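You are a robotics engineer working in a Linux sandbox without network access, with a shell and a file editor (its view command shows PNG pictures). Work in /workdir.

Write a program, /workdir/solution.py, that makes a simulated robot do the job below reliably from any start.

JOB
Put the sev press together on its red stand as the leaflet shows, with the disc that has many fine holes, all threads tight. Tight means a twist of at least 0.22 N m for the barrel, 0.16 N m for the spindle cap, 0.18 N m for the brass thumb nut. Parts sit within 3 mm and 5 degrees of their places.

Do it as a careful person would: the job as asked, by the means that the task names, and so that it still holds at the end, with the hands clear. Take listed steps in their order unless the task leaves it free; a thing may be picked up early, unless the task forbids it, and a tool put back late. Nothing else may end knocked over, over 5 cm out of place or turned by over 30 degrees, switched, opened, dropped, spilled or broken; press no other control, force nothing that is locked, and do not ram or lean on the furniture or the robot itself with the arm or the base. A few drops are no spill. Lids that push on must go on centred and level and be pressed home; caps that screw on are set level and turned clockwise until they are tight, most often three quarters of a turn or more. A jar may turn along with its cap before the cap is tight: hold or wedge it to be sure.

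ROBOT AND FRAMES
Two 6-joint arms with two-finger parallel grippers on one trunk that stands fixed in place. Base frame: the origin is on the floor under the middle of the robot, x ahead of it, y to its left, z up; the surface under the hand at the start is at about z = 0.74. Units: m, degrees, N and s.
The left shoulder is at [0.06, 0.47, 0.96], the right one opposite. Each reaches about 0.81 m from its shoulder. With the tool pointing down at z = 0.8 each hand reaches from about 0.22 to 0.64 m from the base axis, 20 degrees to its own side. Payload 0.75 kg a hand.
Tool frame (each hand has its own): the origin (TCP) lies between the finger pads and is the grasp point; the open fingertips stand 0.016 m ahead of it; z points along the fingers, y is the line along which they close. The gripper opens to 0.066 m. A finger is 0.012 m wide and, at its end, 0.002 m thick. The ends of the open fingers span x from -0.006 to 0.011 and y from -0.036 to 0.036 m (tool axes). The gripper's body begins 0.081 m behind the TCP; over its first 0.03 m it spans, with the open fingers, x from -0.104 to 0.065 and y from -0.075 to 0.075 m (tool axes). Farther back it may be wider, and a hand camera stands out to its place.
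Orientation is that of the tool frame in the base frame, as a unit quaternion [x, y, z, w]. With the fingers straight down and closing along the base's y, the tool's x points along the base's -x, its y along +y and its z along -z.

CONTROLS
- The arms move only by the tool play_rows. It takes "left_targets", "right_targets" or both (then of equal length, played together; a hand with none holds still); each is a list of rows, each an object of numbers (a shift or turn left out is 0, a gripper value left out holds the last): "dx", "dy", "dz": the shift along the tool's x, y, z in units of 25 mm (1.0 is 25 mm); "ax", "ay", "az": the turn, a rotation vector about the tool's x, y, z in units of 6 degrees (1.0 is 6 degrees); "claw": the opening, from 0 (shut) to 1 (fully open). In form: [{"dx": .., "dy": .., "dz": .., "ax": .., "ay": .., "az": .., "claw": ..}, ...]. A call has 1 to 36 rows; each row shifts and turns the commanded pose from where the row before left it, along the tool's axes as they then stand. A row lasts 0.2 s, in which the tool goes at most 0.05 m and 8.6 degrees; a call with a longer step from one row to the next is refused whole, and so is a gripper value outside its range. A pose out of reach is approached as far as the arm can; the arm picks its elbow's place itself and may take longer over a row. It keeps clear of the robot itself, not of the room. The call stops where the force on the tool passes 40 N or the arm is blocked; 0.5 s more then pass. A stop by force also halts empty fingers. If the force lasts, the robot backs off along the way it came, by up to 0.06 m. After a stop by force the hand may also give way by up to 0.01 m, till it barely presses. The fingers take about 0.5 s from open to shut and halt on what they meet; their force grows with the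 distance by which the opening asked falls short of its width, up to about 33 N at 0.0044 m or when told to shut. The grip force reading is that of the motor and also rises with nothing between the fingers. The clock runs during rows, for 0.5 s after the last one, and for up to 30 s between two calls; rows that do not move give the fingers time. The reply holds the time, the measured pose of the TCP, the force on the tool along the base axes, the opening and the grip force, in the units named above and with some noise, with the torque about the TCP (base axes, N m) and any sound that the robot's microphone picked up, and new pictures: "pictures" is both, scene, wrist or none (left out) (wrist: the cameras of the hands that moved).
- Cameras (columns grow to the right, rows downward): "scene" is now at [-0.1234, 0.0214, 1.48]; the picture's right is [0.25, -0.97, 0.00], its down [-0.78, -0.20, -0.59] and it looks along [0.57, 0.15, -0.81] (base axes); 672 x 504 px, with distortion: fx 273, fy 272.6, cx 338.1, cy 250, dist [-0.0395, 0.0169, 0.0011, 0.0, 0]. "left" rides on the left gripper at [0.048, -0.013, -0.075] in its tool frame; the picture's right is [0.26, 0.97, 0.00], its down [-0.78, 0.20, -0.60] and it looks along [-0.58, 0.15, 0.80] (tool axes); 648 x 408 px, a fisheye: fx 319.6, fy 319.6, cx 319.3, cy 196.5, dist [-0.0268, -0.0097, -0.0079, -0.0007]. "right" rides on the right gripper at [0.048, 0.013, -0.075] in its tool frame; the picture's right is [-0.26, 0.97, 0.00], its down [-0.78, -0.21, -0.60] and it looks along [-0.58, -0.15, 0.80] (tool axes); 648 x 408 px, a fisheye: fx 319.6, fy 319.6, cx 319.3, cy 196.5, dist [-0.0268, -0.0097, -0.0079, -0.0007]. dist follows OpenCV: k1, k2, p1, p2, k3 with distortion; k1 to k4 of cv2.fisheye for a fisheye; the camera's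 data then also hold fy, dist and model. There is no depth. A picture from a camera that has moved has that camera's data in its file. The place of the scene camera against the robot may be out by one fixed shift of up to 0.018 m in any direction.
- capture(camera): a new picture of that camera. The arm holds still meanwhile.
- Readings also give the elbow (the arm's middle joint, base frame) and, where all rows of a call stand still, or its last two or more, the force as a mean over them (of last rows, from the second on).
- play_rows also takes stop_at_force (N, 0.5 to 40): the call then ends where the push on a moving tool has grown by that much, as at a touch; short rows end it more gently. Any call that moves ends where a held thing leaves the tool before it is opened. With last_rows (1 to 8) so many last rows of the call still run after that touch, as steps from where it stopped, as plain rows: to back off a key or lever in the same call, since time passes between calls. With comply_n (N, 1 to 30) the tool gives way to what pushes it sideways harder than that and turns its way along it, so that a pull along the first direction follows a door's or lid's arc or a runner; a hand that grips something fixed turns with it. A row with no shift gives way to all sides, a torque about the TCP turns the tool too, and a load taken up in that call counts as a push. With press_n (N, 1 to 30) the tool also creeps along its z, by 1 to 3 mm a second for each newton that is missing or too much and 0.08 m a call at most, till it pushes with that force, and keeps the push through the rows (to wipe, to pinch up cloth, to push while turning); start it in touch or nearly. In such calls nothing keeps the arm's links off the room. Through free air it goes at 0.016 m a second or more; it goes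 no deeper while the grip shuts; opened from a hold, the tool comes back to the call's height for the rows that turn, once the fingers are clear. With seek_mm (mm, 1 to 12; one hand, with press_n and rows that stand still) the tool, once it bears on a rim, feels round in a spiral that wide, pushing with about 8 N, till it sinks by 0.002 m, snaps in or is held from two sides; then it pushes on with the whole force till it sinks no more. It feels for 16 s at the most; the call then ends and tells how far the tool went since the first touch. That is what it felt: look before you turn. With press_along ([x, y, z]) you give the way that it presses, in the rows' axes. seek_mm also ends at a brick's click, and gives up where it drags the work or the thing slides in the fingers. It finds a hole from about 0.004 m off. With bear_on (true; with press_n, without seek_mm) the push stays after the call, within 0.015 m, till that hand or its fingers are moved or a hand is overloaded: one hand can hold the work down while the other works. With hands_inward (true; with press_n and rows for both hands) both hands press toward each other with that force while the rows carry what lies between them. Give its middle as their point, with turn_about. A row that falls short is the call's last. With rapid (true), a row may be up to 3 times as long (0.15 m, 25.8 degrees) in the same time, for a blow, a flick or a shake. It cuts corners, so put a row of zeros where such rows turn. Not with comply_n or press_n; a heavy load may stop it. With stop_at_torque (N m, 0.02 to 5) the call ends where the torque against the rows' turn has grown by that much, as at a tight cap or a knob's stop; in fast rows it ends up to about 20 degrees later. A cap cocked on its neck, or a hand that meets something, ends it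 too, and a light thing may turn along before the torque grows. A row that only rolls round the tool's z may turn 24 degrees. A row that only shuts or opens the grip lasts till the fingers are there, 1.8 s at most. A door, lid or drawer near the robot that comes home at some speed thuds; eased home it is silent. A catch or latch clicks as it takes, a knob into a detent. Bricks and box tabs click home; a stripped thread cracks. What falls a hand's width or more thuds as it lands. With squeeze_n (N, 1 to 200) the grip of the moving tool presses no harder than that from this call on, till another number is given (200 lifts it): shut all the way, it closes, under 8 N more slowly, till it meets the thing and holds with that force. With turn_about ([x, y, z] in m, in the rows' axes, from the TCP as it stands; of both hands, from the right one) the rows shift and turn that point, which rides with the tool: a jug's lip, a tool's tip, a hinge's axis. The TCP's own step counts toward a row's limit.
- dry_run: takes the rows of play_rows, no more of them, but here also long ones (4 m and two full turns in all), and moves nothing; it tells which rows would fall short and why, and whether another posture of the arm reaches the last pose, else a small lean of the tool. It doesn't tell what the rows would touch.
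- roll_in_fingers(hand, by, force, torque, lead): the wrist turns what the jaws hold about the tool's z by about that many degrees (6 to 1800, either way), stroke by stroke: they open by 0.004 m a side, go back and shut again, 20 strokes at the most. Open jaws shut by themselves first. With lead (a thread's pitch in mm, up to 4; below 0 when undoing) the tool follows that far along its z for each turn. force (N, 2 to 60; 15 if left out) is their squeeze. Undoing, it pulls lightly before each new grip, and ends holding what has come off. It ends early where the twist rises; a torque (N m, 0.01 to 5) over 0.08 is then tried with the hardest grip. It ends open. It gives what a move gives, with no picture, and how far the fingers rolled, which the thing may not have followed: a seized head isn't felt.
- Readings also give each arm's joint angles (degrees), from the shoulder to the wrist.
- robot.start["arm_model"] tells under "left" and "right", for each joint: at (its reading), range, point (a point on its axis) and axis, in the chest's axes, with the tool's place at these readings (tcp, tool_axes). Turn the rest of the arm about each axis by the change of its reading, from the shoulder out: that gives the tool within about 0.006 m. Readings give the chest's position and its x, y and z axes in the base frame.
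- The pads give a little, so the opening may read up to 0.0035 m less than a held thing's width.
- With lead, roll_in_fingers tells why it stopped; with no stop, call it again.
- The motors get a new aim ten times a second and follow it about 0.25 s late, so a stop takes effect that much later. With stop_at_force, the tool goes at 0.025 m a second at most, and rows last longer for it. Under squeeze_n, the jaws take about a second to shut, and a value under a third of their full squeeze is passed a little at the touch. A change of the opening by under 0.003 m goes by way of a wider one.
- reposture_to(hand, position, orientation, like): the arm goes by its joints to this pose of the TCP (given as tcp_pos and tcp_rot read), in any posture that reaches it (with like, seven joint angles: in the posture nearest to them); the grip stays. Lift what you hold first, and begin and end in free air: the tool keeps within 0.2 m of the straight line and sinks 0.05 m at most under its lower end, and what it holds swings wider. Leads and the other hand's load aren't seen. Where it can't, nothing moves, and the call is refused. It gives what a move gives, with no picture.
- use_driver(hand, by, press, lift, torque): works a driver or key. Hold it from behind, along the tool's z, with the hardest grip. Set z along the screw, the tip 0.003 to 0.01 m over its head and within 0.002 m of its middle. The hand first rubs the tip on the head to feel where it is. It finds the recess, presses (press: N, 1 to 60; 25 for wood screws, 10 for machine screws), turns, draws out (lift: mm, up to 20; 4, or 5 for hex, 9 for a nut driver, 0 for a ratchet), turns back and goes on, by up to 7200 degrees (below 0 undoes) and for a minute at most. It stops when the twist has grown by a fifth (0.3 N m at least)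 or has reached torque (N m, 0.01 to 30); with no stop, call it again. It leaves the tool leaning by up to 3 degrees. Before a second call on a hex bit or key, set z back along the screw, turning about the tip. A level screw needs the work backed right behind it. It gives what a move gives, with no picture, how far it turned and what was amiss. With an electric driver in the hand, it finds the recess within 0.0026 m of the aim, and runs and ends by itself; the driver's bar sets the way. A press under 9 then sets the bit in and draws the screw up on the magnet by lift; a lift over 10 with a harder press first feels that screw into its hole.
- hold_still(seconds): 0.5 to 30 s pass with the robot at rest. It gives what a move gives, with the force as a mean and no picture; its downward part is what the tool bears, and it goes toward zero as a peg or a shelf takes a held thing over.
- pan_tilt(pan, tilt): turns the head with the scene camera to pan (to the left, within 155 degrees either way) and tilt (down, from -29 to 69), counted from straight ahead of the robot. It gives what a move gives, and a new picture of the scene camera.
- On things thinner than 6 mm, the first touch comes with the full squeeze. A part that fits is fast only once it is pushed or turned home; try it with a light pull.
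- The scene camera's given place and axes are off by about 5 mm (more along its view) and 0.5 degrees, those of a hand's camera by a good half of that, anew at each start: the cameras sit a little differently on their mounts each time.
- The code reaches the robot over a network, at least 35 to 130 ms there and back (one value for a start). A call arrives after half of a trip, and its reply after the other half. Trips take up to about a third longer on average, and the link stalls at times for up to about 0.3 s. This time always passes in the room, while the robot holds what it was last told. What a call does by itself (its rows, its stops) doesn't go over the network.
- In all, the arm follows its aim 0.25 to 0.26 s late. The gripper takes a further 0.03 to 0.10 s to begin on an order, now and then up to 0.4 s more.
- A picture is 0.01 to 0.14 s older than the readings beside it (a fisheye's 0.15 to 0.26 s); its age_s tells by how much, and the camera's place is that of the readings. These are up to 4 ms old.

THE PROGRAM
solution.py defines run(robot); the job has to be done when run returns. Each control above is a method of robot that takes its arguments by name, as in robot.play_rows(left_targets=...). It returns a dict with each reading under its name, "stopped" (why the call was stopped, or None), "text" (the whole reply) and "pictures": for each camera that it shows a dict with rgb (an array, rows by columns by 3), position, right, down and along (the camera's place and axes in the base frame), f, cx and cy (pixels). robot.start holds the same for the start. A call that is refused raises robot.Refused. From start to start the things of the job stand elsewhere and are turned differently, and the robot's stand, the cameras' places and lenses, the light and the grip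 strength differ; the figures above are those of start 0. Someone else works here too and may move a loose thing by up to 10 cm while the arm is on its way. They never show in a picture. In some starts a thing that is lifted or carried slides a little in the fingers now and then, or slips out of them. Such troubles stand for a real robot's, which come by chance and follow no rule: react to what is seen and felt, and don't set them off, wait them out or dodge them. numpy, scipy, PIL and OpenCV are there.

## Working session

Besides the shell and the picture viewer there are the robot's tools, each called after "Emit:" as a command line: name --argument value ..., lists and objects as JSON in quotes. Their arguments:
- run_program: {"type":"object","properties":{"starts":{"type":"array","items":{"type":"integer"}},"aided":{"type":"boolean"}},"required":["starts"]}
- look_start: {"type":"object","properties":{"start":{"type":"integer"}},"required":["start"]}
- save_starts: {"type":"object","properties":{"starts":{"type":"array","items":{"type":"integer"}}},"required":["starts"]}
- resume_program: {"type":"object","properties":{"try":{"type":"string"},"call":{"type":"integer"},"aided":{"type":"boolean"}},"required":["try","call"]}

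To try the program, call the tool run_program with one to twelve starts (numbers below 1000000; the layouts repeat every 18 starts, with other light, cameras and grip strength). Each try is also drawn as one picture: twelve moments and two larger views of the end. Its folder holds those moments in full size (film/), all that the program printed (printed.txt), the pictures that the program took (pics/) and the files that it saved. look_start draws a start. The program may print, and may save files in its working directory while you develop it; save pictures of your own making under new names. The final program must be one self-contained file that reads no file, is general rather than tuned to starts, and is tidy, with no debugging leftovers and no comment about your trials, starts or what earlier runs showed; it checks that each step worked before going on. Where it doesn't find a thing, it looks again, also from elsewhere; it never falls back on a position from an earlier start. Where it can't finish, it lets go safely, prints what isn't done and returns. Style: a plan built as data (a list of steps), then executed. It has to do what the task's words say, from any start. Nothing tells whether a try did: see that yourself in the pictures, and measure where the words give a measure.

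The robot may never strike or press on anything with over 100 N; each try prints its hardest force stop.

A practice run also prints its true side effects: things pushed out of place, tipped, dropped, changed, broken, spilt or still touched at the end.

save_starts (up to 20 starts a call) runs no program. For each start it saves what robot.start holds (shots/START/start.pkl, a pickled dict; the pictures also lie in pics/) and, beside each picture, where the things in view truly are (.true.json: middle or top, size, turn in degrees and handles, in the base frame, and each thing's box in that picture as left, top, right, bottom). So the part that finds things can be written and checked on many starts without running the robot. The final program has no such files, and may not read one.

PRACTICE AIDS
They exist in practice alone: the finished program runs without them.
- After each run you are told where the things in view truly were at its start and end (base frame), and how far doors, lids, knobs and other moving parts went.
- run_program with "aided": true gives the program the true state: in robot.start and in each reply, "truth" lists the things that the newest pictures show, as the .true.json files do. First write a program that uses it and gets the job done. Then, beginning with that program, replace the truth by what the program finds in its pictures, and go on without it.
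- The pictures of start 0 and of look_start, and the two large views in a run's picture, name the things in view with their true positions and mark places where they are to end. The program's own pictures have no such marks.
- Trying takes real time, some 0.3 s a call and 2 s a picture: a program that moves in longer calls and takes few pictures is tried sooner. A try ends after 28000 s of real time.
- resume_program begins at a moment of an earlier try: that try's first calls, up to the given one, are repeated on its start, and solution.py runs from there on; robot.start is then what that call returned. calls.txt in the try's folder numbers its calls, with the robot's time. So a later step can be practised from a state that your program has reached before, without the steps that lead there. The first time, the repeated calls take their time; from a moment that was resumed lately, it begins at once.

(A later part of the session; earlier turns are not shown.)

```bash
cd /workdir && cat src/7_mounting.py src/8_plan.py
```

```text
# ---------------------------------------------------------------- mounting

THREAD = 6 * MM  # how far each of the three threads runs
FELT = 0.08      # N m from which the hand feels that something resists its turning
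KEY_PLAY = 9     # degrees that the handle turns to either side on its square


class Fitter(Handler):
    """Mounts the parts on the stand."""

    def seat(self, step, yaw=0.0):
        return self.places["stand"] @ shift(z=step.seat * MM) @ turn(Z, yaw)

    def offset(self, step):
        """The pose of the step's part relative to its seat."""
        return inv(self.seat(step)) @ self.places.get(step.part, np.eye(4))

    # ---- the pan

    def way_in(self, step, hold):
        """The effort of the easiest way for the pan to slide in, and the poses along it, relative to its seat."""
        arm, offers = self.worker, [(np.inf, [])]
        for side, yaw, height in product((0, -35, 35), (0, -30, 30, -60, 60, -85, 85), (12, 20)):
            way = [shift(side * MM * out ** 2, -y * MM, height * MM) @ turn(Z, yaw * out)
                   for y, out in ((106, 1), (85, 0.9), (60, 0.65), (30, 0.3), (5, 0))]
            poses = [self.seat(step) @ pose for pose in [shift(z=0.07) @ way[0], *way]]
            free = self.clearance(np.vstack([moved(pose, part_points("pan")) for pose in poses]), ["pan", "stand"])
            if free > 6 * MM and all(stretch(arm, pose @ inv(hold)) < 0.9 for pose in poses):
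                cost = abs(side) / 100 + abs(yaw) / 100 + height / 40 + 0.012 / free
                if cost < min(offer[0] for offer in offers):
                    offers.append((cost + max(self.effort(arm, pose @ inv(hold), 0.02, ["pan"]) for pose in poses), way))
        return min(offers, key=lambda offer: offer[0])

    def slide_in(self, step):
        if norm(self.offset(step)[:3, 3]) < 0.02:
            self.take_again(step)
        else:
            self.carry_in(step)
        arm = self.worker
        for height in (5, 1.2):
            arm.settle(self.seat(step) @ shift(z=height * MM) @ inv(arm.hold), 0.6 * MM)
        self.feel_load(arm)
        self.release(arm)
        self.withdraw(arm, 0.06)

    def take_again(self, step):
        """Takes a part that lies almost in its place."""
        if self.measure(step)[0].share < LIKELY:
            self.locate(step.part)
            raise Trouble(f"the {step.part} was not where it was left")
        grips = [grip for arm in self.arms for grip in self.grips(arm, step.part, self.places[step.part])]
        if not grips:
            raise Trouble(f"no hand gets at the {step.part}")
        grip = min(grips, key=lambda one: one.effort)
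        self.worker = grip.arm
        self.hover(grip)
        self.take(grip)

    def carry_in(self, step):
        for name in ("barrel", "piston", "cap"):
            if name in self.places and self.before_stand(self.places[name][:3, 3]) < 0.09:
                self.locate(name)
                self.move_nearer(name)
        arm = self.fetch("pan", lambda hold: self.way_in(step, hold)[0])
        way = self.way_in(step, arm.hold)[1]
        if not way:
            raise Trouble("the pan has no way in")

        def tool(pose):
            return self.seat(step) @ pose @ inv(arm.hold)

        self.approach(step, lambda: tool(shift(z=0.065) @ way[0]))
        passed = []
        try:
            for pose in way:
                passed.append(arm.pose())
                if arm.slide(tool(pose), 0.008, rest=2):
                    raise Trouble("the pan is stuck on its way in")
                if self.align(step, widely=pose is way[0]) > 8 * MM:
                    raise Trouble("the stand has been moved")
        except Trouble:
            for pose in reversed(passed):
                arm.slide(pose)
            raise

    # ---- parts that come from above

    def align(self, step, widely=True):
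        """One look at the load and the press together; returns how far the press was off."""
        return self.find_press([self.check_load(self.worker)], (step.seat + step.entry) * MM, widely=widely)

    def approach(self, step, tool):
        """Carries the part to the pose that the function gives, and follows the press if it has been moved."""
        for _ in range(3):
            self.travel(self.worker, tool())
            if self.align(step) < 8 * MM:
                return
        raise Trouble("the press doesn't stay in its place")

    def from_above(self, step, hold, yaws):
        """The effort and the turn with which a part in this hold is best brought to its seat."""
        offers = []
        for yaw in yaws:
            tool = shift(z=(step.entry + 5) * MM) @ self.seat(step, yaw) @ inv(hold)
            if stretch(self.worker, shift(z=0.025) @ tool) < 0.9:
                offers.append((self.effort(self.worker, tool, PARTS[step.part].width * MM, [step.part]), yaw))
        return min(offers, default=(np.inf, 0))

    def bring_over(self, step, choose):
        """Fetches the part and holds it just over its entry, turned as the function chooses; returns that turn."""
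        arm = self.fetch(step.part, lambda hold: choose(hold)[0])
        effort, yaw = choose(arm.hold)[:2]
        if effort == np.inf:
            raise Trouble(f"the {step.part} sits badly in the fingers")

        def tool(height):
            return shift(z=(step.entry + height) * MM) @ self.seat(step, yaw) @ inv(arm.hold)

        self.approach(step, lambda: tool(25))
        arm.slide(tool(9), rest=2)
        if self.align(step) > 4 * MM:
            arm.slide(tool(9), rest=2)
            self.align(step)
        arm.settle(tool(4), 0.5 * MM)
        return yaw

    def touch_down(self, step, yaw, home, deepest=-6, twists=(0,)):
        """Lowers the part, and tries round about where it catches, till it is within home (mm) of its seat."""
        arm = self.worker
        around = [radius * turn(Z, bearing)[:2, 0]
                  for radius, apart in ((0, 360), (1.1, 72), (2.2, 45)) for bearing in range(0, 360, apart)]
        for offset, twist in sorted(product(around, twists), key=lambda guess: norm([*guess[0], guess[1] / 14]))[:24]:
            tool = shift(*offset * MM) @ self.seat(step, yaw + twist) @ inv(arm.hold)
            height = between(tool, arm.pose())[2] / MM + 2.5 * (arm.push() > TOUCH)
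            arm.settle(shift(z=height * MM) @ tool, 0.5 * MM, 5)
            if self.advance(arm, tool, Z, [*np.arange(height - 1.8, deepest, -1.8), deepest]) < home:
                self.feel_load(arm)
                return
        arm.slide(shift(z=0.04) @ arm.pose())
        raise Trouble(f"the {step.part} doesn't go in")

    def lay_in(self, step):
        yaw = self.bring_over(step, lambda hold: self.from_above(step, hold, range(0, 360, 60)))
        self.touch_down(step, yaw, 3)
        self.release(self.worker)
        self.withdraw(self.worker, 0.04)

    def key_on(self, step):
        views = self.close_views(self.seat(step)[:3, 3], 25, 0.12, self.left)
        spindle = SHAPES["cap"][2:]
        for view in views:
            view.place = self.places["cap"] @ inv(fit([view], spindle, self.places["cap"], slack(3, 1, 0.01, 0.01))) @ view.place
        self.places["cap"] = best_turn(views, SHAPES["cap"], SQUARE, self.places["cap"], range(0, 90, 2))
        square = wrapped(heading((inv(self.places["stand"]) @ self.places["cap"])[:3, 0]), 90)
        yaw = self.bring_over(step, lambda hold: self.from_above(step, hold, square + np.arange(0, 360, 90)))
        self.touch_down(step, yaw, 3.5, twists=(0, -14, 14, -32, 32))
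        self.square_up(step)
        self.release(self.worker)
        self.withdraw(self.worker, 0.04)

    def square_up(self, step):
        """Turns the handle till it bears on the square's corners, and from there back to the middle of its play."""
        start = self.held_yaw(step)
        for _ in range(4 * KEY_PLAY):
            if self.nudge_round(0.8) > FELT and self.nudge_round(0.1) > FELT:
                self.nudge_round(-KEY_PLAY)
                return
        self.nudge_round(wrapped(self.held_yaw(step) - start))

    def drop_in(self, step):
        """Lets go of a part in a hole that is too narrow for the fingers to follow it to the bottom."""
        arm = self.worker
        yaw = self.bring_over(step, lambda hold: self.from_above(step, hold, range(0, 360, 20)))
        tool = self.seat(step, yaw) @ inv(arm.hold)
        hand = moved(tool, hand_points(round(arm.width / MM) + 5))
        heights = takewhile(lambda height: self.clearance(hand + height * MM * Z) > 1.5 * MM, np.arange(step.entry + 9, 0, -0.5))
        lowest = min(heights, default=step.entry + 9)
        inside = max(lowest, step.entry - 10)
        self.touch_down(step, yaw, inside + 4, inside)
        self.advance(arm, shift(z=between(arm.pose(), tool)[2]) @ arm.pose(), Z, np.arange(lowest, inside, 4)[::-1])
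        self.feel_load(arm)
        self.release(arm, 5 * MM)
        arm.slide(shift(z=0.04) @ arm.pose(), 0.008)
        arm.grip(OPEN)

    # ---- threads

    def stroke(self, step, hold):
        """The effort, first turn and length of the longest clockwise stroke that the arm can give a part in this hold."""
        arm, runs, last = self.worker, [[]], None
        for yaw in range(720, 0, -15):
            tool = shift(z=step.entry * MM) @ self.seat(step, yaw) @ inv(hold)
            joints = arm.chain.posture(tool) if stretch(arm, shift(z=0.025) @ tool) < 0.85 else None
            if joints is not None and self.room(arm, joints, OPEN, [step.part, "stand", *self.mounted]) < 15 * MM:
                joints = None
            if joints is None or last is None or np.abs(joints - last).max() > 40 * DEG:
                runs.append([])
            runs[-1].append(yaw)
            last = joints
        run = max(runs, key=len)
        length = min(run[0] - run[-1], 300 / (1 + lean(hold @ DOWN) / 18))
        return (450 / length if length > 50 else np.inf), (run[0] + run[-1] + length) / 2, length

    def screw_on(self, step):
        """Starts the part on its thread, then takes it anew in the best grip for turning, and tightens it."""
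        name = step.part
        if name not in self.turned:
            self.touch_down(step, self.bring_over(step, lambda hold: self.stroke(step, hold)), step.entry / 2 + 3.3)
            self.turned[name] = 0
            self.run_down(step, self.stroke(step, self.worker.hold)[2])
            self.release(self.worker)
            self.withdraw(self.worker, tallness(name))
        arm = self.worker
        hold = min(dict(holds(name, np.eye(4), TILTS)).values(), key=lambda one: self.stroke(step, one)[0])
        tool = self.on_thread(step, self.stroke(step, hold)[1]) @ inv(hold)
        self.travel(arm, arm.chain.within_reach(tool @ shift(z=-tallness(name))))
        arm.slide(tool @ shift(z=-0.025))
        arm.settle(tool @ shift(z=-0.025), MM)
        arm.slide(tool, 0.005, rest=2)
        self.tighten(step, hold)
        self.withdraw(arm, tallness(name))

    def on_thread(self, step, yaw):
        """Where the part is by the turns that it has had."""
        return shift(z=THREAD * max(0, 1 - self.turned[step.part] / (step.turns * 360))) @ self.seat(step, yaw)

    def regrip(self, step, yaw, hold):
        """Centres the open hand on the part that sits on its thread, and shuts it."""
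        arm, name = self.worker, step.part
        self.find_press([arm.look()], (step.seat + PARTS[name].pinch[2]) * MM,
                        [(SHAPES[name], self.on_thread(step, yaw))], widely=False)
        self.places[name] = self.on_thread(step, yaw)
        arm.settle(self.places[name] @ inv(hold), 0.6 * MM, 6)
        self.shut_on(arm, name, PARTS[name].width * MM, hold)

    def tighten(self, step, hold):
        """Turns the part, stroke by stroke, till it has borne its twist and a margin in two grips.

        The margin shrinks from grip to grip, since weak fingers slip at little more than that twist.
        """
        arm, borne = self.worker, [0]
        _, first, length = self.stroke(step, hold)
        while self.turned[step.part] < (step.turns + 3) * 360 and len(borne) < 10:
            self.regrip(step, first, hold)
            before = self.turned[step.part]
            torque = self.run_down(step, length)
            self.release(arm)
            borne += [torque] if torque > FELT else []
            if len(borne) > 2 and sorted(borne)[-2] > step.twist + max(0, 0.17 - 0.025 * len(borne)):
                return
            done = self.turned[step.part] - before
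            way_back = np.linspace(first - done, first, int(abs(done) / 8) + 2)
            arm.trace([self.on_thread(step, yaw) @ inv(hold) for yaw in way_back], rest=2)
        raise Trouble(f"the {step.part} doesn't get tight")

    def held_yaw(self, step):
        return heading((inv(self.seat(step)) @ self.worker.pose() @ self.worker.hold)[:3, 0])

    def run_down(self, step, length):
        """One clockwise stroke, by small steps near the thread's end; returns the torque that the part bore."""
        arm, name, torque = self.worker, step.part, 0
        end = self.turned[name] + length
        while torque < FELT and not self.squeezed_out():
            free, yaw = step.turns * 360 - 60 - self.turned[name], self.held_yaw(step)
            if end - self.turned[name] < (8 if free > 10 else 30):
                break
            if self.twist(step, min(np.clip(free, 10, 60), end - self.turned[name])) or arm.torque() > FELT:
                torque = self.wind_up(step.twist + 0.14)
            elif free > 10:
                arm.idle_torques.append(arm.wrist_torque())
            self.turned[name] += wrapped(yaw - self.held_yaw(step))
        return torque

    def squeezed_out(self):
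        """True if the part has rolled to the edge of the pads."""
        return self.worker.reading("width") < self.worker.width - 1.5 * MM

    def twist(self, step, by):
        """Turns the held part clockwise about the axis of the press; tells whether a torque stopped the hand."""
        arm, yaw = self.worker, self.held_yaw(step)
        height = between(self.seat(step), arm.pose() @ arm.hold)[2] + np.clip((arm.push() - 7) / 6, -0.7, 0.7) * MM
        height = np.clip(height, *between(self.seat(step), self.on_thread(step, 0))[2] + np.array([-2, 0.5]) * MM)
        stopped = arm.trace([shift(z=height) @ self.seat(step, yaw - part) @ inv(arm.hold)
                             for part in np.linspace(0, by, int(by / 5) + 2)[1:]], stop_at_torque=0.25)
        self.feel_load(arm)
        return stopped

    def nudge_round(self, degrees):
        """Moves the aim a little clockwise about the held part's axis; returns the torque."""
        arm = self.worker
        arm.play(rows_between(np.eye(4), arm.hold @ turn(Z, -degrees) @ inv(arm.hold)) + [{"dx": 0.0}] * 2)
        self.feel_load(arm)
        return arm.torque()

    def wind_up(self, enough):
        """Turns the held part on till the torque is enough or has stopped growing; returns what it has twice borne."""
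        torques = [self.nudge_round(1), self.nudge_round(0.3)]
        while sorted(torques)[-2] < enough and len(torques) - np.argmax(torques) < 5 and not self.squeezed_out():
            torques.append(self.nudge_round(np.clip((enough - torques[-1]) / 0.04, 0.3, 1.8)))
        return sorted(torques)[-2]

    # ---- checking

    def measure(self, step):
        """Looks at the press from two sides and finds the part against it; returns the sighting and the views."""
        name, shape = step.part, SHAPES[step.part]
        yaw = heading(self.offset(step)[:3, 0])
        target = moved(self.seat(step, yaw), np.array(PARTS[name].pinch) * MM)
        views = self.close_views(target, step.slant, 0.19, self.left)
        self.find_press(views, target[2] - TABLE, [(shape, self.seat(step, yaw))])
        seat = self.seat(step, yaw)
        press = self.press(seat)
        for view in views:
            view.place = seat @ inv(fit([view], press, seat, slack(1, 1, 0.3, 0.3), others=[(shape, seat)])) @ view.place
        if name == "piston":  # down in the barrel, only its stem shows plainly
            press, shape = press + shape[:1], shape[1:]
        seated, loose = (sighting(views, shape, fit(views, shape, seat, *how, [(press, seat)]), [(press, seat)])
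                         for how in ((LEVEL, WIDE[2:]), (LOOSE, WIDE)))
        found = loose if loose.share > seated.share + 0.15 else seated
        self.places[name] = found.pose if found.share > LIKELY else seat
        return found, views

    def inspect(self, step):
        """True if the part is seen to sit in its place."""
        found, views = self.measure(step)
        seat = self.seat(step, 0 if step.part == "pan" else heading(self.offset(step)[:3, 0]))
        up = shift(z=PARTS[step.part].pinch[2] * MM)
        error = between(seat @ up, found.pose @ up)
        sits = found.share > LIKELY and norm(error[:3] * (1, 1, 0.6)) < step.play * MM and norm(error[3:]) < 4 * DEG
        if sits and step.part != "pan":
            self.places[step.part] = seat
        return sits and (step.part != "disc" or holes(views, seat) > MANY)

    def carry_out(self, step):
        """Does the step and checks it, beginning anew after any trouble."""
        for attempt in range(8):
            try:
                for arm in self.arms if attempt else []:
                    self.let_go(arm)
                if attempt or not self.mounted:
                    self.locate_press()
                step.mount(self, step)
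                if self.inspect(step) or step.part != "pan" and self.inspect(step):
                    self.mounted.append(step.part)
                    return
                print(f"The {step.part} doesn't sit right; trying again.")
            except (Trouble, self.robot.Refused) as trouble:
                print(f"Trouble: {trouble}; trying again.")
        raise Trouble(f"the {step.part} could not be mounted")

    def get_ready(self):
        for _ in range(3):
            with suppress(Trouble):
                self.find_furnishings()
                if self.calibrate():
                    self.survey()
                    return
        raise Trouble("the stand can't be made out")

# ---------------------------------------------------------------- the plan

@dataclass(frozen=True)
class Step:
    """One picture of the leaflet."""
    part: str
    mount: Callable
    seat: float        # mm from the stand's foot to the part's foot
    entry: float       # mm over its seat at which the part begins to go in
    play: float = 2.7  # mm by which it may be seen off its seat
    slant: float = 35  # degrees from the vertical at which it is looked at afterwards
    turns: float = 0   # of its thread
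    twist: float = 0   # N m that make it tight


PLAN = [
    Step("pan", Fitter.slide_in, seat=8, entry=0, play=1.8),
    Step("ring", Fitter.lay_in, seat=66, entry=6),
    Step("disc", Fitter.drop_in, seat=70, entry=14, slant=20),
    Step("barrel", Fitter.screw_on, seat=72, entry=10, turns=3, twist=0.22),
    Step("piston", Fitter.drop_in, seat=72, entry=88, slant=8),
    Step("cap", Fitter.screw_on, seat=149, entry=11, turns=3, twist=0.16),
    Step("handle", Fitter.key_on, seat=215.8, entry=17),
    Step("nut", Fitter.screw_on, seat=227, entry=9, turns=6, twist=0.18),
]


def run(robot):
    fitter = Fitter(robot)
    try:
        fitter.get_ready()
        for step in PLAN:
            fitter.carry_out(step)
        print("The sev press is put together.")
    except (Trouble, robot.Refused) as trouble:
        missing = [step.part for step in PLAN if step.part not in fitter.mounted]
        print(f"Giving up: {trouble}. Not mounted: {', '.join(missing)}.")
    for arm in fitter.arms:
        with suppress(Trouble, robot.Refused):
            fitter.let_go(arm)
            fitter.park(arm)
```

```bash
cd /workdir && cat src/4_cell.py src/5_finding.py
```

```text
# ---------------------------------------------------------------- the work place

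def skeleton(shape, gap):
    """Points on the edges of a shape."""
    return np.vstack([solid.edges(X + Y, gap)[0][::1 + len(solid.corners) // 30] for solid in shape]
                     + [solid.corners for solid in shape if len(solid.corners) <= 12])


PALM_POINTS = MM * np.array([*product(np.linspace(-104, 65, 7), np.linspace(-75, 75, 7), (-81, -125)),
                             *product((35, 55, 75), (-30, -15, 0, 15, 30), (-65, -100)),
                             *product((-45, -15, 15, 45), (-45, -15, 15, 45), (-150, -175, -200, -225))])
FOREARM_GIRTH = 0.035 * np.array([X, -X, Y, -Y, -Z])


@lru_cache(maxsize=None)
def hand_points(opening_mm):
    return np.vstack([skeleton(fingers(opening_mm)[::3], 8 * MM), PALM_POINTS])


def vantage(arm, point, bearing, slant, distance, roll):
    """The pose from which the hand's camera sees the point just past the fingertips.

    The bearing counts from the way that leads from the shoulder to the point.
    """
    tool = turn(Z, heading(point - arm.chain.shoulder) + bearing) @ turn(Y, -slant)
    sight = -tool[:3, 2]
    tool = tool @ turn(Z, roll) @ turn(Y, 19) @ DOWN
    return frame(tool[:3, :3], point - sight * distance - moved(tool, arm.mount[:3, 3]))


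class Cell:
    """What is known of the table, and how the arms get about over it."""

    def __init__(self, robot):
        self.robot = robot
        self.readings = dict(robot.start)
        self.arms = self.left, self.right = [Arm(robot, self.readings, side) for side in ("left", "right")]
        self.worker = self.left
        self.places = {}
        self.mounted = []
        self.turned = {}
        self.swerves = cycle((0, 12, -12))

    # ---- getting about

    def clearance(self, points, without=()):
        """The distance from the points to the table or the nearest thing on it."""
        return self.distance(points, self.places.keys() - without, points[:, 2].min() - TABLE)

    def distance(self, points, names, most):
        for name in names:
            local = moved(inv(self.places[name]), points)
            low, high = extent(name)
            local = local[np.maximum(low - local, local - high).max(1) < most]
            if len(local):
                most = min(most, *(solid.distance(local).min() for solid in SHAPES[name]))
        return most

    def room(self, arm, joints, opening=None, without=()):
        """The clearance of the forearm and the hand: as it is with its load, or empty at a given opening."""
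        pose, _, points = arm.chain.links(joints)
        limbs = [moved(pose, hand_points(round((opening or arm.reading("width")) / MM))),
                 *np.linspace(points[2] + FOREARM_GIRTH, points[4] + FOREARM_GIRTH, 12)]
        if arm.load and not opening:
            limbs.append(moved(pose @ arm.hold, part_points(arm.load)))
        return self.clearance(np.vstack(limbs), without)

    def escapes(self, arm, joints):
        """Ways, with their lengths, from a posture into free air: away from the press, then up."""
        pose, least = arm.chain.pose(joints), min(self.room(arm, joints), 15 * MM) - 4 * MM
        away = between(self.places.get("stand", np.eye(4)), pose)[:3] * (1, 1, 0)
        for aside in range(4):
            corner = arm.chain.joints(arm.chain.within_reach(shift(*away / norm(away) * 0.035 * aside) @ pose), joints)
            for notches in range(9):
                top = np.minimum(corner + notches * np.radians([0, -5, 0, 0, 5, 0]), arm.chain.high)
                room = self.room(arm, top)
                if room < least and notches == 0:
                    return
                if room < least:
                    break
                if room > 20 * MM:
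                    yield 2.5 * aside + notches, [joints, corner, top]

    def route(self, arm, start, end):
        """Postures that lead from start to end, no higher over the things than is needed to clear them."""
        pairs = product(self.escapes(arm, start), self.escapes(arm, end))
        for (_, out), (_, back) in sorted(pairs, key=lambda pair: pair[0][0] + pair[1][0]):
            if all(self.room(arm, joints) > 20 * MM for joints in arm.swing(out[-1], back[-1])):
                stops = out + back[::-1]
                return [joints for a, b in zip(stops, stops[1:]) if norm(a - b) > DEG / 10 for joints in arm.swing(a, b)] + [end]
        raise Trouble(f"the {arm.side} arm has no clear way")

    def travel(self, arm, goal, rest=1):
        end = arm.chain.posture(goal)
        if end is None:
            raise Trouble(f"a pose is out of the {arm.side} arm's reach")
        stopped = arm.follow(self.route(arm, arm.joints(), end), rest)
        if stopped:
            raise Trouble(f"the {arm.side} arm was stopped on its way: {stopped}")

    def park(self, arm):
        rest = shift(0.33, 0.56 * arm.sign, 1.0) @ DOWN
        if norm(between(arm.pose(), rest)[:3]) > 0.04:
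            self.travel(arm, rest)

    def other(self, arm):
        return self.right if arm is self.left else self.left

    def view_from(self, arm, point, bearing, slant, nearest, roll, screens=()):
        """A picture of the point from as near as the arm gets in this direction; None if one of the screens hides it."""
        self.park(self.other(arm))
        for distance in np.arange(nearest, 0.5, 0.025):
            pose = vantage(arm, point, bearing, slant, distance, roll)
            joints = arm.chain.posture(pose)
            if joints is not None and joints[2] > 40 * DEG and self.room(arm, joints) > 50 * MM:
                if self.distance(np.linspace(point, moved(pose, arm.mount[:3, 3]), 40), screens, 1) < 12 * MM:
                    break
                self.travel(arm, pose)
                return arm.look()
        return None

    # ---- finding the furnishings and calibrating

    def overview(self, pan):
        return View(self.robot.pan_tilt(pan=pan, tilt=52)["pictures"]["scene"])

    def find_furnishings(self):
        """Finds the stand, the trays and the leaflet with the head's camera."""
        sought = {"stand": (range(0, 180, 15), 0.55), "leaflet": (range(-130, -49, 5), 0.6),
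                  "green tray": (range(-180, 0, 6), 0.5), "grey tray": (range(-180, 0, 6), 0.5)}
        for arm in self.arms:
            self.park(arm)
        for pan in (8, 30, -15):
            view = self.overview(pan)
            for name, (yaws, enough) in list(sought.items()):
                spots = [shift(x, y, TABLE) for x in (0.36, 0.54, 0.72) for y in np.arange(-0.3, 0.61, 0.18)]
                if name == "grey tray" and "green tray" in self.places:
                    spots = [spot for spot in spots if norm(between(spot, self.places["green tray"])[:2]) > 0.2]
                poses = [spot @ turn(Z, yaw) for spot in spots for yaw in yaws]
                found = search([view], SHAPES[name], poses, 0.1, 10 * MM, slack(10, 3, 0.5, 10))
                if found.share > enough:
                    self.places[name] = found.pose
                    del sought[name]
            if not sought:
                break
        if "stand" in sought:
            raise Trouble("the red stand is not to be seen")

    def calibrate(self):
        """Finds the errors of the joint readings from pictures of the stand taken all round it; False if they disagree."""
        rough, seen = self.places["stand"], []
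        for arm in (self.left, self.right):
            self.park(self.other(arm))
            arm.grip(OPEN)
            arm.find_mount()
            for count, angles in enumerate(CALIBRATION_VIEWS[arm.side]):
                stand = self.places["stand"]
                view = self.view_from(arm, moved(stand, 0.035 * Z), *angles)
                if view:
                    poses = [shift(z=z) @ stand @ turn(Z, yaw) for yaw in (-8, 0, 8) for z in (-0.015, 0, 0.015)]
                    found = search([view], SHAPES["stand"], poses, 0.1, 5 * MM, slack(20, 20, 6, 10))
                    if found.share > 0.5:
                        seen += matches([view], SHAPES["stand"], found.pose, 2)
                        self.adjust(seen, (1000, 1000, 2))
            if sum(view.arm is arm for view, _ in seen) < 3:
                raise Trouble(f"the {arm.side} camera does not see the stand")
        views = [view for view, _ in seen]
        self.places["stand"] = best_turn(views, SHAPES["stand"], BACK_STOP, self.places["stand"], (0, 180))
        for reach in (3, 2):
            self.adjust(matches(views, SHAPES["stand"], self.places["stand"], reach), (1,))
        for name in self.places.keys() - {"stand"}:
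            self.places[name] = shift(*between(rough, self.places["stand"])[:2]) @ self.places[name]
        return sum(sighting([view], SHAPES["stand"], self.places["stand"]).share < 0.35 for view in views) < 2

    def adjust(self, seen, tolerances):
        """Fits the joint offsets of both arms and the stand's pose to the edges seen."""
        stand = shift(*self.places["stand"][:2, 3], TABLE) @ turn(Z, heading(self.places["stand"][:3, 0]))
        leeway = np.r_[np.radians([0.7, 0.7, 0.7, 4, 4, 4] * 2), slack(30, 0.5, 0.05, 10)]

        def errors(x):
            offsets = {self.left: x[:6], self.right: x[6:12]}
            for view, _ in seen:
                view.place = view.arm.chain.pose(view.joints + offsets[view.arm]) @ view.arm.mount
            return np.concatenate([view.errors(edges, nudged(stand, x[12:])) for view, edges in seen])

        for view, _ in seen:
            view.arm.placed(view)
        unknowns = np.r_[self.left.offsets, self.right.offsets, np.zeros(6)]
        weights = 0.2 * np.concatenate([edges.weights * edges.strengths for _, edges in seen])
        for tolerance in tolerances:
            unknowns = solve(errors, weights, unknowns, leeway, tolerance)
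        self.left.offsets, self.right.offsets = unknowns[:6], unknowns[6:12]
        self.places["stand"] = nudged(stand, unknowns[12:])
        for view, _ in seen:
            view.arm.placed(view)


# bearing, slant, least distance, roll
CALIBRATION_VIEWS = {
    "left": [(0, 20, 0.28, 0), (45, 38, 0.24, -30), (20, 25, 0.22, 55), (90, 15, 0.22, 30),
             (0, 45, 0.24, 0), (-45, 38, 0.24, 30), (-20, 25, 0.22, -55), (-90, 15, 0.22, -30), (0, 0, 0.22, 0)],
    "right": [(0, 45, 0.26, 0), (-25, 48, 0.24, 10), (-15, 42, 0.24, -50), (0, 55, 0.24, 0),
              (20, 48, 0.24, -10), (10, 42, 0.24, 50), (0, 35, 0.22, 0)],
}


@lru_cache(maxsize=None)
def part_points(name):
    return skeleton(SHAPES[name], 10 * MM)


@lru_cache(maxsize=None)
def corners(name):
    return np.vstack([solid.corners for solid in SHAPES[name]])


@lru_cache(maxsize=None)
def extent(name):
    return corners(name).min(0), corners(name).max(0)

# ---------------------------------------------------------------- finding the parts

FIRM, LEVEL, LOOSE = slack(0.5, 0.3, 0.05, 0.2), slack(5, 1.5, 0.1, 15), slack(5, 8, 8, 15)
WIDE = (18, 12, 8, 5, 3, 2)
SURE, LIKELY = 0.5, 0.36
MANY = 16
POST = 14 * MM
SURVEY = {"right": [(0.35, -0.03), (0.55, -0.08), (0.45, -0.17), (0.55, -0.3), (0.42, -0.35), (0.33, -0.2)],
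          "left": [(0.42, 0.52), (0.35, 0.32), (0.5, 0.32), (0.5, 0.08), (0.33, 0.08)]}
TILES = [np.array([x, y, TABLE]) for x in (0.28, 0.4, 0.52, 0.63) for y in np.arange(-0.36, 0.65, 0.12)]


def middle(name, pose):
    return moved(pose, np.mean(extent(name), axis=0))


def rests(name, leans):
    """The poses in which the part can lie at these leans, with its middle over the origin."""
    for tip in leans:
        pose = turn(X, tip)
        pose = shift(*-middle(name, pose)[:2], -moved(pose, corners(name))[:, 2].min()) @ pose
        period = PARTS[name].alike or (360 if tip % 180 else 1)
        yield from (turn(Z, yaw) @ pose for yaw in range(0, period, 6 if name == "handle" else 15))
    if name in DISCS:
        yield shift(z=POST)


def best_views(views, points, least=0.05):
    rated = sorted(((view.sight(points), view) for view in views), key=lambda pair: -pair[0])
    return [view for sight, view in rated[:3] if sight > least]


def credit(found):
    """The evidence for a sighting, with the benefit of the doubt for an upright part."""
    return found.evidence + 5 * (lean(found.pose) < 20) - 100 * (found.share < 0.3)


def with_handle(views, pose):
    """The pan's pose, turned to where its handle shows."""
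    return best_turn(best_views(views, moved(pose, part_points("pan"))), SHAPES["pan"], PAN_HANDLE, pose, range(360))


def holes(views, pose):
    """How many small dark spots the disc shows in the view that shows most."""
    counts = [0]
    points = grid(0.024, MM / 2)
    for view in best_views(views, moved(pose, part_points("disc"))):
        face = sample(view.rgb, view.project(moved(pose, points + 2 * MM * Z))).sum(1).reshape(97, 97)
        dips = 1 - face / cv2.morphologyEx(face + 1, cv2.MORPH_CLOSE, np.ones((11, 11)))
        dips *= norm(points, axis=1).reshape(97, 97) < 0.02
        counts.append(cv2.connectedComponents((dips > max(0.04, 0.4 * dips.max())).astype(np.uint8))[0] - 1)
    return max(counts)


class Finder(Cell):
    """Keeps track of where the parts and the press are."""

    def floors(self, points):
        """The height of the table, tray or press under each point."""
        fixed = [(SHAPES[name], pose) for name, pose in self.places.items() if name not in PARTS or name in self.mounted]
        points = points * (1, 1, 0) + TABLE * Z
        eye = points.mean(0) + 8 * Z
        return TABLE + 8 * np.maximum(0, 1 - cast(fixed, eye, points)[0] / norm(points - eye, axis=1))

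    def around(self, name, pose):
        """The shapes that may hide some of the named thing."""
        reach = 0.12 + norm(extent(name)[1][:2])
        return [(SHAPES[other], place) for other, place in self.places.items()
                if other != name and "tray" not in other and norm(between(pose, place)[:2]) < reach]

    def appraise(self, name, views, pose):
        """Fits the thing in each view by itself, since their places don't agree to the millimetre."""
        shape, others = SHAPES[name], self.around(name, pose)
        found = [sighting([view], shape, fit([view], shape, pose, LEVEL, others=others), others)
                 for view in best_views(views, moved(pose, part_points(name)))]
        best = max(found, key=lambda one: one.evidence, default=Sighting(pose))
        return Sighting(best.pose, sum(one.due for one in found), sum(one.seen for one in found))

    def seek(self, name, views, tiles, leans, radius=0.06):
        """The best sighting of the part round the given spots, where no other loose part is known to be."""
        rated, step = [], 5 * MM if radius > 0.03 else 2.5 * MM
        for tile in tiles:
            shifts = grid(radius, step)
            for other in self.places.keys() & PARTS.keys() - {name, *self.mounted}:
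                away = norm((tile + shifts - self.places[other][:3, 3])[:, :2], axis=1)
                shifts = shifts[away > extent(other)[1][1] + extent(name)[1][1] - 8 * MM]
            if "leaflet" in self.places:
                x, y, _ = moved(inv(self.places["leaflet"]), tile + shifts).T
                shifts = shifts[(y < extent("leaflet")[0][1]) | (np.abs(x) > extent("leaflet")[1][0])]
            useful = best_views(views, tile + shifts) if len(shifts) else []
            if useful:
                shifts[:, 2] = self.floors(tile + shifts) - TABLE
                poses = [shift(*tile[:2], TABLE) @ rest for rest in rests(name, leans)]
                rated += peaks(useful, SHAPES[name], poses, shifts, step)
        poses = [pose for tip in leans for pose in likeliest([p for p in rated if abs(lean(p[1]) - tip) < 1], 5)]
        poses += [self.places[name]] if name in self.places else []
        found = sorted((self.appraise(name, views, pose) for pose in poses), key=credit)[-2:]
        if name == "pan":
            found = [self.appraise(name, views, with_handle(views, one.pose)) for one in found]
        best = max(found, key=credit, default=Sighting(np.eye(4)))
        askew = [rival for one in found if best.share < 0.8 for rival in self.leaning(name, views, one.pose)]
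        return max([best, *(rival for rival in askew if rival.share > best.share + 0.07)], key=credit)

    def leaning(self, name, views, pose):
        """Sightings of the part near this pose in which it leans on something."""
        useful, centre = best_views(views, moved(pose, part_points(name))), shift(*pose[:3, 3])
        for axis in (0 * X, X, -X, Y, -Y) if len(useful) > 1 else ():
            tilted = fit(useful, SHAPES[name], centre @ turn(axis, 12) @ inv(centre) @ pose, LOOSE, WIDE, self.around(name, pose))
            if lean(tilted) > (2 if name in ("pan", "handle") else 6):
                yield self.appraise(name, views, tilted)

    def survey(self):
        """Seeks the parts that are missing all over the table, from new sides till all are found."""
        for bearing in (0, 35, -35):
            if PARTS.keys() <= self.places.keys():
                return
            views = []
            for arm in (self.right, self.left):
                views += [self.view_from(arm, np.r_[spot, TABLE], bearing, 25, 0.3, 0) for spot in SURVEY[arm.side]]
            views = [view for view in views if view]
            self.review(views)
            for name in PARTS:
                if name not in self.places:
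                    found = self.seek(name, views, TILES, (0,))
                    if found.share < PARTS[name].shows + 0.05:
                        found = max(found, self.seek(name, views, TILES, PARTS[name].falls), key=credit)
                    if found.share > PARTS[name].shows - (0.12 if bearing else 0.04):
                        self.places[name] = found.pose
            loose = [name for name in DISCS if name in self.places and name not in self.mounted]
            self.places.update(zip(loose, sorted(map(self.places.get, loose), key=lambda pose: -holes(views, pose))))

    def close_views(self, point, slant, distance, arm=None, screens=()):
        """Two pictures of the point from different sides, which change from one time to the next."""
        arm = arm or min(self.arms, key=lambda one: norm(point - one.chain.shoulder) - 0.04 * one.sign)
        views, swerve = [], next(self.swerves)
        for lower, roll, bearing in product((0, 10, 20, -20), (0, 160, -160), (-38, 38, 0, -76, 76)):
            view = self.view_from(arm, point, bearing + swerve, abs(slant + lower), distance, roll, screens)
            views += [view] if view else []
            if len(views) == 2:
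                break
        return views

    def locate(self, name):
        """Makes sure from close by where and how the part lies; seeks farther if it has gone."""
        leans = (0, *PARTS[name].falls)
        for _ in range(4):
            self.survey()
            if name not in self.places:
                break
            spot = middle(name, self.places[name])
            distance = 0.15 + norm(extent(name)[1] - extent(name)[0]) / 2
            screens = [other for other in ["stand", *self.mounted] if self.distance(spot[None], [other], 1) > 0.02]
            views = self.close_views(spot, 30, distance, screens=screens)
            self.review(views, [name])
            found = self.seek(name, views, [spot], leans, 0.03)
            enough = PARTS[name].shows - 0.06 * (norm((middle(name, found.pose) - spot)[:2]) < 6 * MM)
            if found.share > enough and (name != "disc" or holes(views, found.pose) > MANY):
                self.places[name] = found.pose
                return
            found = self.seek(name, views, spot + grid(0.12, 0.12), leans)
            if found.share > PARTS[name].shows - 0.1 and norm(middle(name, found.pose) - spot) > 5 * MM:
                self.places[name] = found.pose
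            else:
                del self.places[name]
        raise Trouble(f"the {name} is not to be found")

    def confirm(self, name, view):
        """Corrects the part's place by a last look from where the hand is about to take it."""
        pose = self.places[name]
        poses = [spun(pose, yaw) for yaw in (range(-12, 13, 3) if PARTS[name].alike else [0])]
        found = search([view], SHAPES[name], poses, 12 * MM, 1.5 * MM, LEVEL, others=self.around(name, pose))
        if found.share < max(0.31, PARTS[name].shows - 0.16):
            raise Trouble(f"the {name} is no longer where it was")
        self.places[name] = found.pose

    def review(self, views, without=()):
        """Follows the things that these views show well, in case they have been moved."""
        for name in self.places.keys() - {"leaflet", *self.mounted, *without}:
            pose = self.places[name]
            useful = best_views(views, moved(pose, part_points(name)), 0.25)
            found = self.appraise(name, useful, pose)
            if useful and found.share < SURE:
                yaws = [*range(-24, 25, 6), *[90] * ("tray" in name)]
                found = search(useful, SHAPES[name], [spun(pose, yaw) for yaw in yaws],
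                               0.03 if name in DISCS else 0.11, 5 * MM, LEVEL, others=self.around(name, pose))
                found = self.appraise(name, useful, found.pose)
                if found.share > SURE + 0.1 and found.evidence > 15:
                    self.put_down(name, found.pose)
            elif useful and name != "stand":
                self.put_down(name, found.pose)

    def put_down(self, name, seen):
        """Notes that the thing has slid and turned to where it is seen, with all that is mounted on it."""
        pose = self.places[name]
        change = nudged(pose, between(pose, seen) * (1, 1, 0, 0, 0, 1)) @ inv(pose)
        for each in [name, *self.mounted] if name == "stand" else [name]:
            self.places[each] = change @ self.places[each]

    def press(self, origin):
        """The shape of the stand with all that is mounted on it, about this origin."""
        return [solid.moved(inv(origin) @ self.places[name]) for name in ["stand", *self.mounted]
                if name not in ("disc", "piston") for solid in SHAPES[name]]

    def find_press(self, views, height, others=(), widely=True):
        """Corrects the place of the press so that it is truest at this height; returns how far it was off."""
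        centre = self.places["stand"] @ shift(z=height)
        shape = self.press(centre)
        found = sighting(views, shape, fit(views, shape, centre, FIRM, others=others), others)
        searches = [(12 * MM, [0]), (0.11, range(-32, 33, 8))] if widely else []
        for radius, yaws in searches:
            if found.share < 0.7:
                poses = [centre @ turn(Z, yaw) for yaw in yaws]
                rival = search(views, shape, poses, radius, radius / 22, slack(5, 0.5, 0.05, 5), others=others)
                if rival.share > max(SURE, found.share + 0.1) and rival.evidence > max(found.evidence, 0) + 20:
                    found = rival
        if found.share > LIKELY:
            self.put_down("stand", found.pose)
        elif widely and found.due > 40:
            raise Trouble("the press is no longer where it was")
        return norm(between(centre, self.places["stand"])[:2])

    def locate_press(self):
        """Looks at the press from two sides with an empty hand."""
        height = max(moved(self.places[name], corners(name))[:, 2].max() for name in ["stand", *self.mounted]) - TABLE
        self.find_press(self.close_views(moved(self.places["stand"], height / 2 * Z), 35, 0.25, self.left), height)
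```

```bash
cd /workdir && cat src/6_handling.py
```

```text
# ---------------------------------------------------------------- picking up and setting down

PINCH = shift(0.0028, 0, 0.0126)
TOUCH = 12.0
TILTS = range(-40, 41, 10)


@dataclass
class Grip:
    """A way to take a part: its pose in the hand, the kind of that hold, and the openings."""
    arm: Arm
    name: str
    hold: np.ndarray
    kind: tuple
    width: float
    opening: float
    effort: float

    def tool(self, pose):
        return pose @ inv(self.hold)


def stretch(arm, tools):
    """For one pose of the tool or many: 0 while the arm is at ease, 1 at the end of its reach."""
    share = norm((tools @ np.r_[arm.chain.wrist, 1])[..., :3] - arm.chain.shoulder, axis=-1) / arm.chain.length
    return np.maximum(0, (share - 0.86) / (0.978 - 0.86)) ** 2


def pinches(name, pose):
    """The point, the directions of shutting and the width for taking the part as it lies."""
    part, axis = PARTS[name], pose[:3, 2]
    point = moved(pose, np.array(part.pinch) * MM)
    if lean(pose) > 25:
        point[2] = max(point[2], moved(pose, corners(name))[:, 2].min() + 9 * MM)
    if 25 < lean(pose) < 155 and part.thick:
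        return middle(name, pose) + (part.width / 2 - 6) * MM * Z, [axis, -axis], part.thick * MM
    if 25 < lean(pose) < 155:
        return point, [np.cross(axis, Z), np.cross(Z, axis)], part.width * MM
    return point, [(pose @ turn(Z, yaw))[:3, 1] for yaw in part.closings or range(0, 360, 15)], part.width * MM


def holds(name, pose, tilts, cants=(0,)):
    """The kind and the hold of each way to take the part as it lies.

    The hand tilts about the line of shutting and cants across it. Holds of one kind serve alike at the press.
    """
    point, directions, width = pinches(name, pose)
    for (index, across), tilt, cant in product(enumerate(directions), tilts, cants):
        level = turn(Z, heading(across) - 90) @ turn(X, 90 - angle(across, Z) + cant)
        tool = shift(*point) @ level @ turn(Y, tilt) @ DOWN @ inv(PINCH)
        depth = moved(pose, corners(name))[:, 2].min() - moved(tool, hand_points(round(width / MM)))[:-len(PALM_POINTS), 2].min()
        tool = shift(z=np.clip(depth + 0.4 * MM, 0, 4 * MM)) @ tool
        yield (tilt, index * (PARTS[name].alike == 360)), inv(tool) @ pose


def tallness(name):
    """How far the hand must draw back to be clear of the part."""
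    return 0.045 + extent(name)[1][2] - PARTS[name].pinch[2] * MM


class Handler(Finder):
    """Picks parts up and sets them down."""

    def effort(self, arm, tool, opening, without):
        """How awkward it is to have the hand at this pose and to draw it back from there."""
        postures = [arm.chain.posture(tool @ shift(z=-back)) for back in (0, 0.03)] if stretch(arm, tool) < 1 else [None]
        if any(joints is None or self.room(arm, joints, opening, without) < 0 for joints in postures):
            return np.inf
        beside_press = self.distance(moved(tool, PALM_POINTS), self.mounted, 0.03)
        if beside_press < 8 * MM:
            return np.inf
        cramped = max(0, 1 - self.room(arm, postures[0], opening + 6 * MM, without) / (3 * MM)) + 0.03 / beside_press - 1
        return stretch(arm, tool) + cramped + 0.4 * (postures[0][5] / np.pi) ** 2 + (lean(tool @ DOWN) / 45) ** 2

    def grips(self, arm, name, pose, tilts=TILTS, cants=(0,)):
        """The possible grips of the part at this pose, the easiest first."""
        width, found = pinches(name, pose)[2], []
        for kind, hold in holds(name, pose, tilts, cants):
            tool, palm = pose @ inv(hold), moved(inv(hold), PALM_POINTS)
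            above = tool @ shift(z=-tallness(name))
            if (min(solid.distance(palm).min() for solid in SHAPES[name]) > 10 * MM
                    and stretch(arm, above) < 0.95 and arm.chain.posture(above) is not None):
                for margin in (14, 9, 6):
                    opening = min(OPEN, width + margin * MM)
                    effort = self.effort(arm, tool, opening, [name]) + (14 - margin) / 10
                    if effort < np.inf:
                        found.append(Grip(arm, name, hold, kind, width, opening, effort))
                        break
        return sorted(found, key=lambda grip: grip.effort)

    def pick(self, grip):
        arm, name = grip.arm, grip.name
        self.hover(grip)
        self.confirm(name, arm.look())
        arm.slide(grip.tool(self.places[name]) @ shift(z=-min(0.035, tallness(name) - 0.03)), rest=2)
        self.confirm(name, arm.look())
        self.take(grip)
        arm.slide(shift(z=0.03) @ arm.pose(), rest=2)
        self.check_load(arm)

    def hover(self, grip):
        self.park(self.other(grip.arm))
        self.travel(grip.arm, grip.tool(self.places[grip.name]) @ shift(z=-tallness(grip.name)))

    def take(self, grip):
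        arm, name = grip.arm, grip.name
        tool = grip.tool(self.places[name])
        arm.grip(grip.opening)
        arm.settle(tool @ shift(z=-norm(between(arm.pose(), tool)[:3])), 1.2 * MM, 3)
        tool = shift(z=-1.5 * MM * (name == "disc")) @ tool
        left = self.advance(arm, tool, -tool[:3, 2], (16, 9, 4, 1))
        if left > 6 or left > 4 and arm.push() > TOUCH:
            raise Trouble(f"the fingers met something before they were round the {name}")
        if arm.push() < TOUCH:
            arm.settle(tool, 0.8 * MM, 3)
        self.shut_on(arm, name, grip.width, grip.hold)

    def shut_on(self, arm, name, width, hold):
        """Shuts the fingers, which centre the part and square it up to the hold that was meant."""
        arm.grip(0)
        if abs(arm.reading("width") + MM - width) > 3.5 * MM:
            arm.grip(width + 12 * MM)
            raise Trouble(f"the fingers missed the {name}")
        arm.load, arm.width = name, arm.reading("width")
        arm.hold = nudged(hold, between(hold, inv(arm.pose()) @ self.places.pop(name)) * (1, 0, 1, 0, 1, 0))

    def advance(self, arm, tool, back, distances):
        """Nears the pose from the side that back points to, by way of the distances (mm), till the hand touches.

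        Returns the distance that is left.
        """
        def left():
            return between(tool, arm.pose())[:3] @ back / MM

        for distance in distances:
            if distance < left() + 1:
                move = arm.slide if left() - distance > 8 else arm.creep
                if move(shift(*(back * distance * MM)) @ tool) or arm.push() > TOUCH:
                    break
        return left()

    def withdraw(self, arm, distance):
        arm.slide(arm.pose() @ shift(z=-distance))
        arm.grip(OPEN)

    def feel_load(self, arm):
        if arm.load and arm.reading("width") < arm.width - 4 * MM:
            name, arm.load = arm.load, None
            spot = middle(name, arm.pose() @ arm.hold)
            self.places[name] = shift(*spot[:2], self.floors(spot[None])[0])
            raise Trouble(f"the {name} slipped out of the fingers")

    def check_load(self, arm):
        """Sees whether the part is still in the fingers, and how it sits there."""
        self.feel_load(arm)
        view, shape = arm.look(), SHAPES[arm.load]
        place, view.place = view.place, arm.mount
        others = [(other, inv(arm.pose()) @ at) for other, at in self.around(arm.load, arm.pose() @ arm.hold)]

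        def fitted(start, leeway, reaches):
            return sighting([view], shape, fit([view], shape, start, leeway, reaches, others), others)

        found = steady = fitted(arm.hold, np.r_[1.2 * MM, 0.6 * MM, 0.3 * MM, 0.1 * DEG, 0.1 * DEG, 2 * DEG], WIDE[2:])
        down, droop = -arm.pose()[2, :3], 8 if arm.load == "pan" else 0.1
        for slide in (0, 3 * MM, 6 * MM):
            leeway = np.r_[0.5 * MM, 0.3 * MM, 3 * MM, 0.1 * DEG, droop * DEG, 0.5 * DEG]
            slid = fitted(shift(*slide * down) @ arm.hold, leeway, WIDE)
            sunk = between(arm.hold, slid.pose)[:3] @ down
            if sunk > MM and slid.share > max(found.share, steady.share + 0.12) and slid.seen > steady.seen:
                found = slid
        arm.hold, view.place, view.riders[-1] = found.pose, place, (shape, inv(arm.mount) @ found.pose)
        if found.share < PARTS[arm.load].shows - 0.25:
            raise Trouble(f"the {arm.load} sits askew in the fingers")
        return view

    def release(self, arm, gap=14 * MM):
        self.places[arm.load], arm.load = arm.pose() @ arm.hold, None
        arm.grip(arm.reading("width") + gap)

    def before_stand(self, points):
        """How far the points are from the place that the pan needs on its way in."""
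        return norm((points - moved(self.places["stand"], -0.13 * Y))[..., :2], axis=-1)

    def free_spots(self, name):
        """Level places among the things on the table, each with a cost for being hemmed in."""
        feet = np.vstack([moved(pose, corners(other))[:, :2] for other, pose in self.places.items()])
        spots = np.array(list(product(np.arange(0.24, 0.56, 0.015), np.arange(-0.21, 0.6, 0.015), [1])))
        spots = spots[(spots @ ConvexHull(feet).equations.T).max(1) < -10 * MM]
        if "pan" not in (name, *self.mounted):
            spots = spots[self.before_stand(spots) > 0.12]
        spots[:, 2] = self.floors(spots)
        loose = PARTS.keys() & self.places.keys() - {name}
        for spot in spots[spots[:, 2] < TABLE + 5 * MM]:
            column = spot + np.outer((0.02, 0.1, 0.2), Z)
            if self.clearance(spot[None] + 0.025 * Z, [name]) > 0.023:
                yield spot, 0.05 / self.distance(column, loose, 0.09) + 0.2 / self.distance(column, ["stand", *self.mounted], 0.15)

    def fits_at(self, name, goal):
        outline = moved(goal, part_points(name))
        wider = np.vstack([outline + (x, y, 3 * MM) for x, y in product((-0.009, 0.009), repeat=2)])
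        rims = [moved(pose, SHAPES[other][0].edges(Z, 4 * MM)[0]) for other, pose in self.places.items() if "tray" in other]
        rims = [moved(inv(goal), rim[rim[:, 2] > TABLE + 5 * MM]) for rim in rims]
        return (self.clearance(wider, [name]) > 2 * MM
                and all(solid.distance(rim).min() > 8 * MM for rim in rims for solid in SHAPES[name]))

    def layings(self, grip, pose, spots):
        """Poses, with their costs, in which the gripped part could be laid down, as nearly upright as it gets."""
        name, tool = grip.name, grip.tool(pose)
        kinds, next_holds = zip(*holds(name, np.eye(4), TILTS))
        next_tools, next_tilts = inv(np.array(next_holds)), np.abs(kinds)[:, 0]
        axis = np.cross(pose[:3, 2], Z) + 1e-9 * X if lean(pose) < 155 else -np.copysign(1, grip.kind[0]) * tool[:3, 1]
        for rest in [0] + [rest for rest in (15, 30, 50, 70, 90) if rest < lean(pose) - 35]:
            tipped = frame((turn(axis / norm(axis), lean(pose) - rest) @ pose)[:3, :3], 0)
            tipped = shift(*-middle(name, tipped)[:2], -moved(tipped, corners(name))[:, 2].min()) @ tipped
            drop = max(0, MM - moved(grip.tool(tipped), hand_points(round(grip.opening / MM) + 4))[:, 2].min())
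            if drop < 4 * MM:
                for (spot, hemmed), yaw in product(spots, range(0, 360, 30)):
                    goal = shift(*spot + drop * Z) @ turn(Z, yaw) @ tipped
                    tool = grip.tool(goal)
                    away = wrapped(heading(tool[:3, 1]) - 90 - heading(spot - grip.arm.chain.shoulder))
                    cost = np.min(stretch(self.worker, goal @ next_tools) + next_tilts / 12) + stretch(grip.arm, tool)
                    yield cost + hemmed + grip.effort + rest / 8 + drop / (4 * MM) + 0.4 * (away / 180) ** 2, grip, goal
                return

    def can_lay(self, grip, goal):
        arm, above = grip.arm, shift(z=0.04) @ grip.tool(goal)
        return (stretch(arm, above) < 0.9 and arm.chain.posture(above) is not None and self.fits_at(grip.name, goal)
                and self.effort(arm, grip.tool(goal), grip.opening + 4 * MM, [grip.name]) < np.inf)

    def best_laying(self, grips, pose):
        """The grip and the resting pose that leave the part upright and best within the working arm's reach."""
        spots = list(self.free_spots(grips[0].name)) if grips else []
        offers = sorted((offer for grip in grips for offer in self.layings(grip, pose, spots)), key=lambda offer: offer[0])
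        tried = []
        for cost, grip, goal in offers:
            if all(norm(between(goal, other) / slack(40, 40, 40, 40)) > 1 for *_, other in tried) and self.can_lay(grip, goal):
                next_grips = self.grips(self.worker, grip.name, goal, (-40, -20, -10, 0, 10, 20, 40))
                effort = min([one.effort for one in next_grips] + [9 * (lean(goal) < 1)])
                tried.append((cost + 2 * effort, grip, goal))
                if effort < 0.8 or len(tried) == 8:
                    break
        if not tried:
            raise Trouble("a part lies where no hand can move it from")
        return min(tried, key=lambda offer: offer[0])[1:]

    def lay_down(self, arm, goal):
        name = arm.load
        self.travel(arm, shift(z=0.03) @ goal @ inv(arm.hold))
        with suppress(Trouble):
            self.check_load(arm)
        if arm.load:
            self.advance(arm, goal @ inv(arm.hold), Z, (12, 5, 2, 0, -1.5))
            self.release(arm)
            self.places[name] = goal
        self.withdraw(arm, tallness(name))

    def move_nearer(self, name):
        """Stands the part up, if it has fallen, and lays it where the working hand can take it well."""
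        easiest = {}
        for cants in ((0,), (-15, 15)):
            for arm in self.arms if not easiest else []:
                for grip in self.grips(arm, name, self.places[name], (-46, *TILTS, 46), cants):
                    easiest.setdefault((arm, grip.kind, round(grip.hold[0, 2]), round(grip.hold[1, 2])), grip)
        grip, goal = self.best_laying(list(easiest.values()), self.places[name])
        self.pick(grip)
        self.lay_down(grip.arm, goal)

    def fetch(self, name, effort_at_press):
        """Gets the part into a hand that reaches the press with it, in a grip that suits its place there."""
        kinds = dict(holds(name, np.eye(4), TILTS))
        for self.worker in self.arms:
            later = {kind: effort_at_press(hold) for kind, hold in kinds.items()}
            if min(later.values()) < np.inf:
                break
        else:
            raise Trouble(f"no hand gets the {name} to its place")
        for bearable in (1.6, 3.5, 9, 9):
            self.locate(name)
            grips = self.grips(self.worker, name, self.places[name]) if lean(self.places[name]) < 20 else []
            grip = min(grips, key=lambda one: one.effort + later[one.kind], default=None)
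            if grip and grip.effort + later[grip.kind] < min(later.values()) + bearable:
                self.pick(grip)
                return self.worker
            self.move_nearer(name)
        raise Trouble(f"the {name} can't be taken so that it goes into the press")

    def let_go(self, arm):
        """After a trouble: lays down what the hand holds, and clears the hand."""
        with suppress(Trouble):
            self.feel_load(arm)
        if arm.load in self.turned:
            self.release(arm)
            self.withdraw(arm, 0.1)
        elif arm.load:
            grip = Grip(arm, arm.load, arm.hold, (0, 0), arm.width, min(OPEN, arm.width + 12 * MM), 0)
            self.lay_down(arm, self.best_laying([grip], arm.pose() @ arm.hold)[1])
        elif self.room(arm, arm.joints()) < 0.03:
            self.withdraw(arm, 0.05)
        else:
            arm.grip(OPEN)
```

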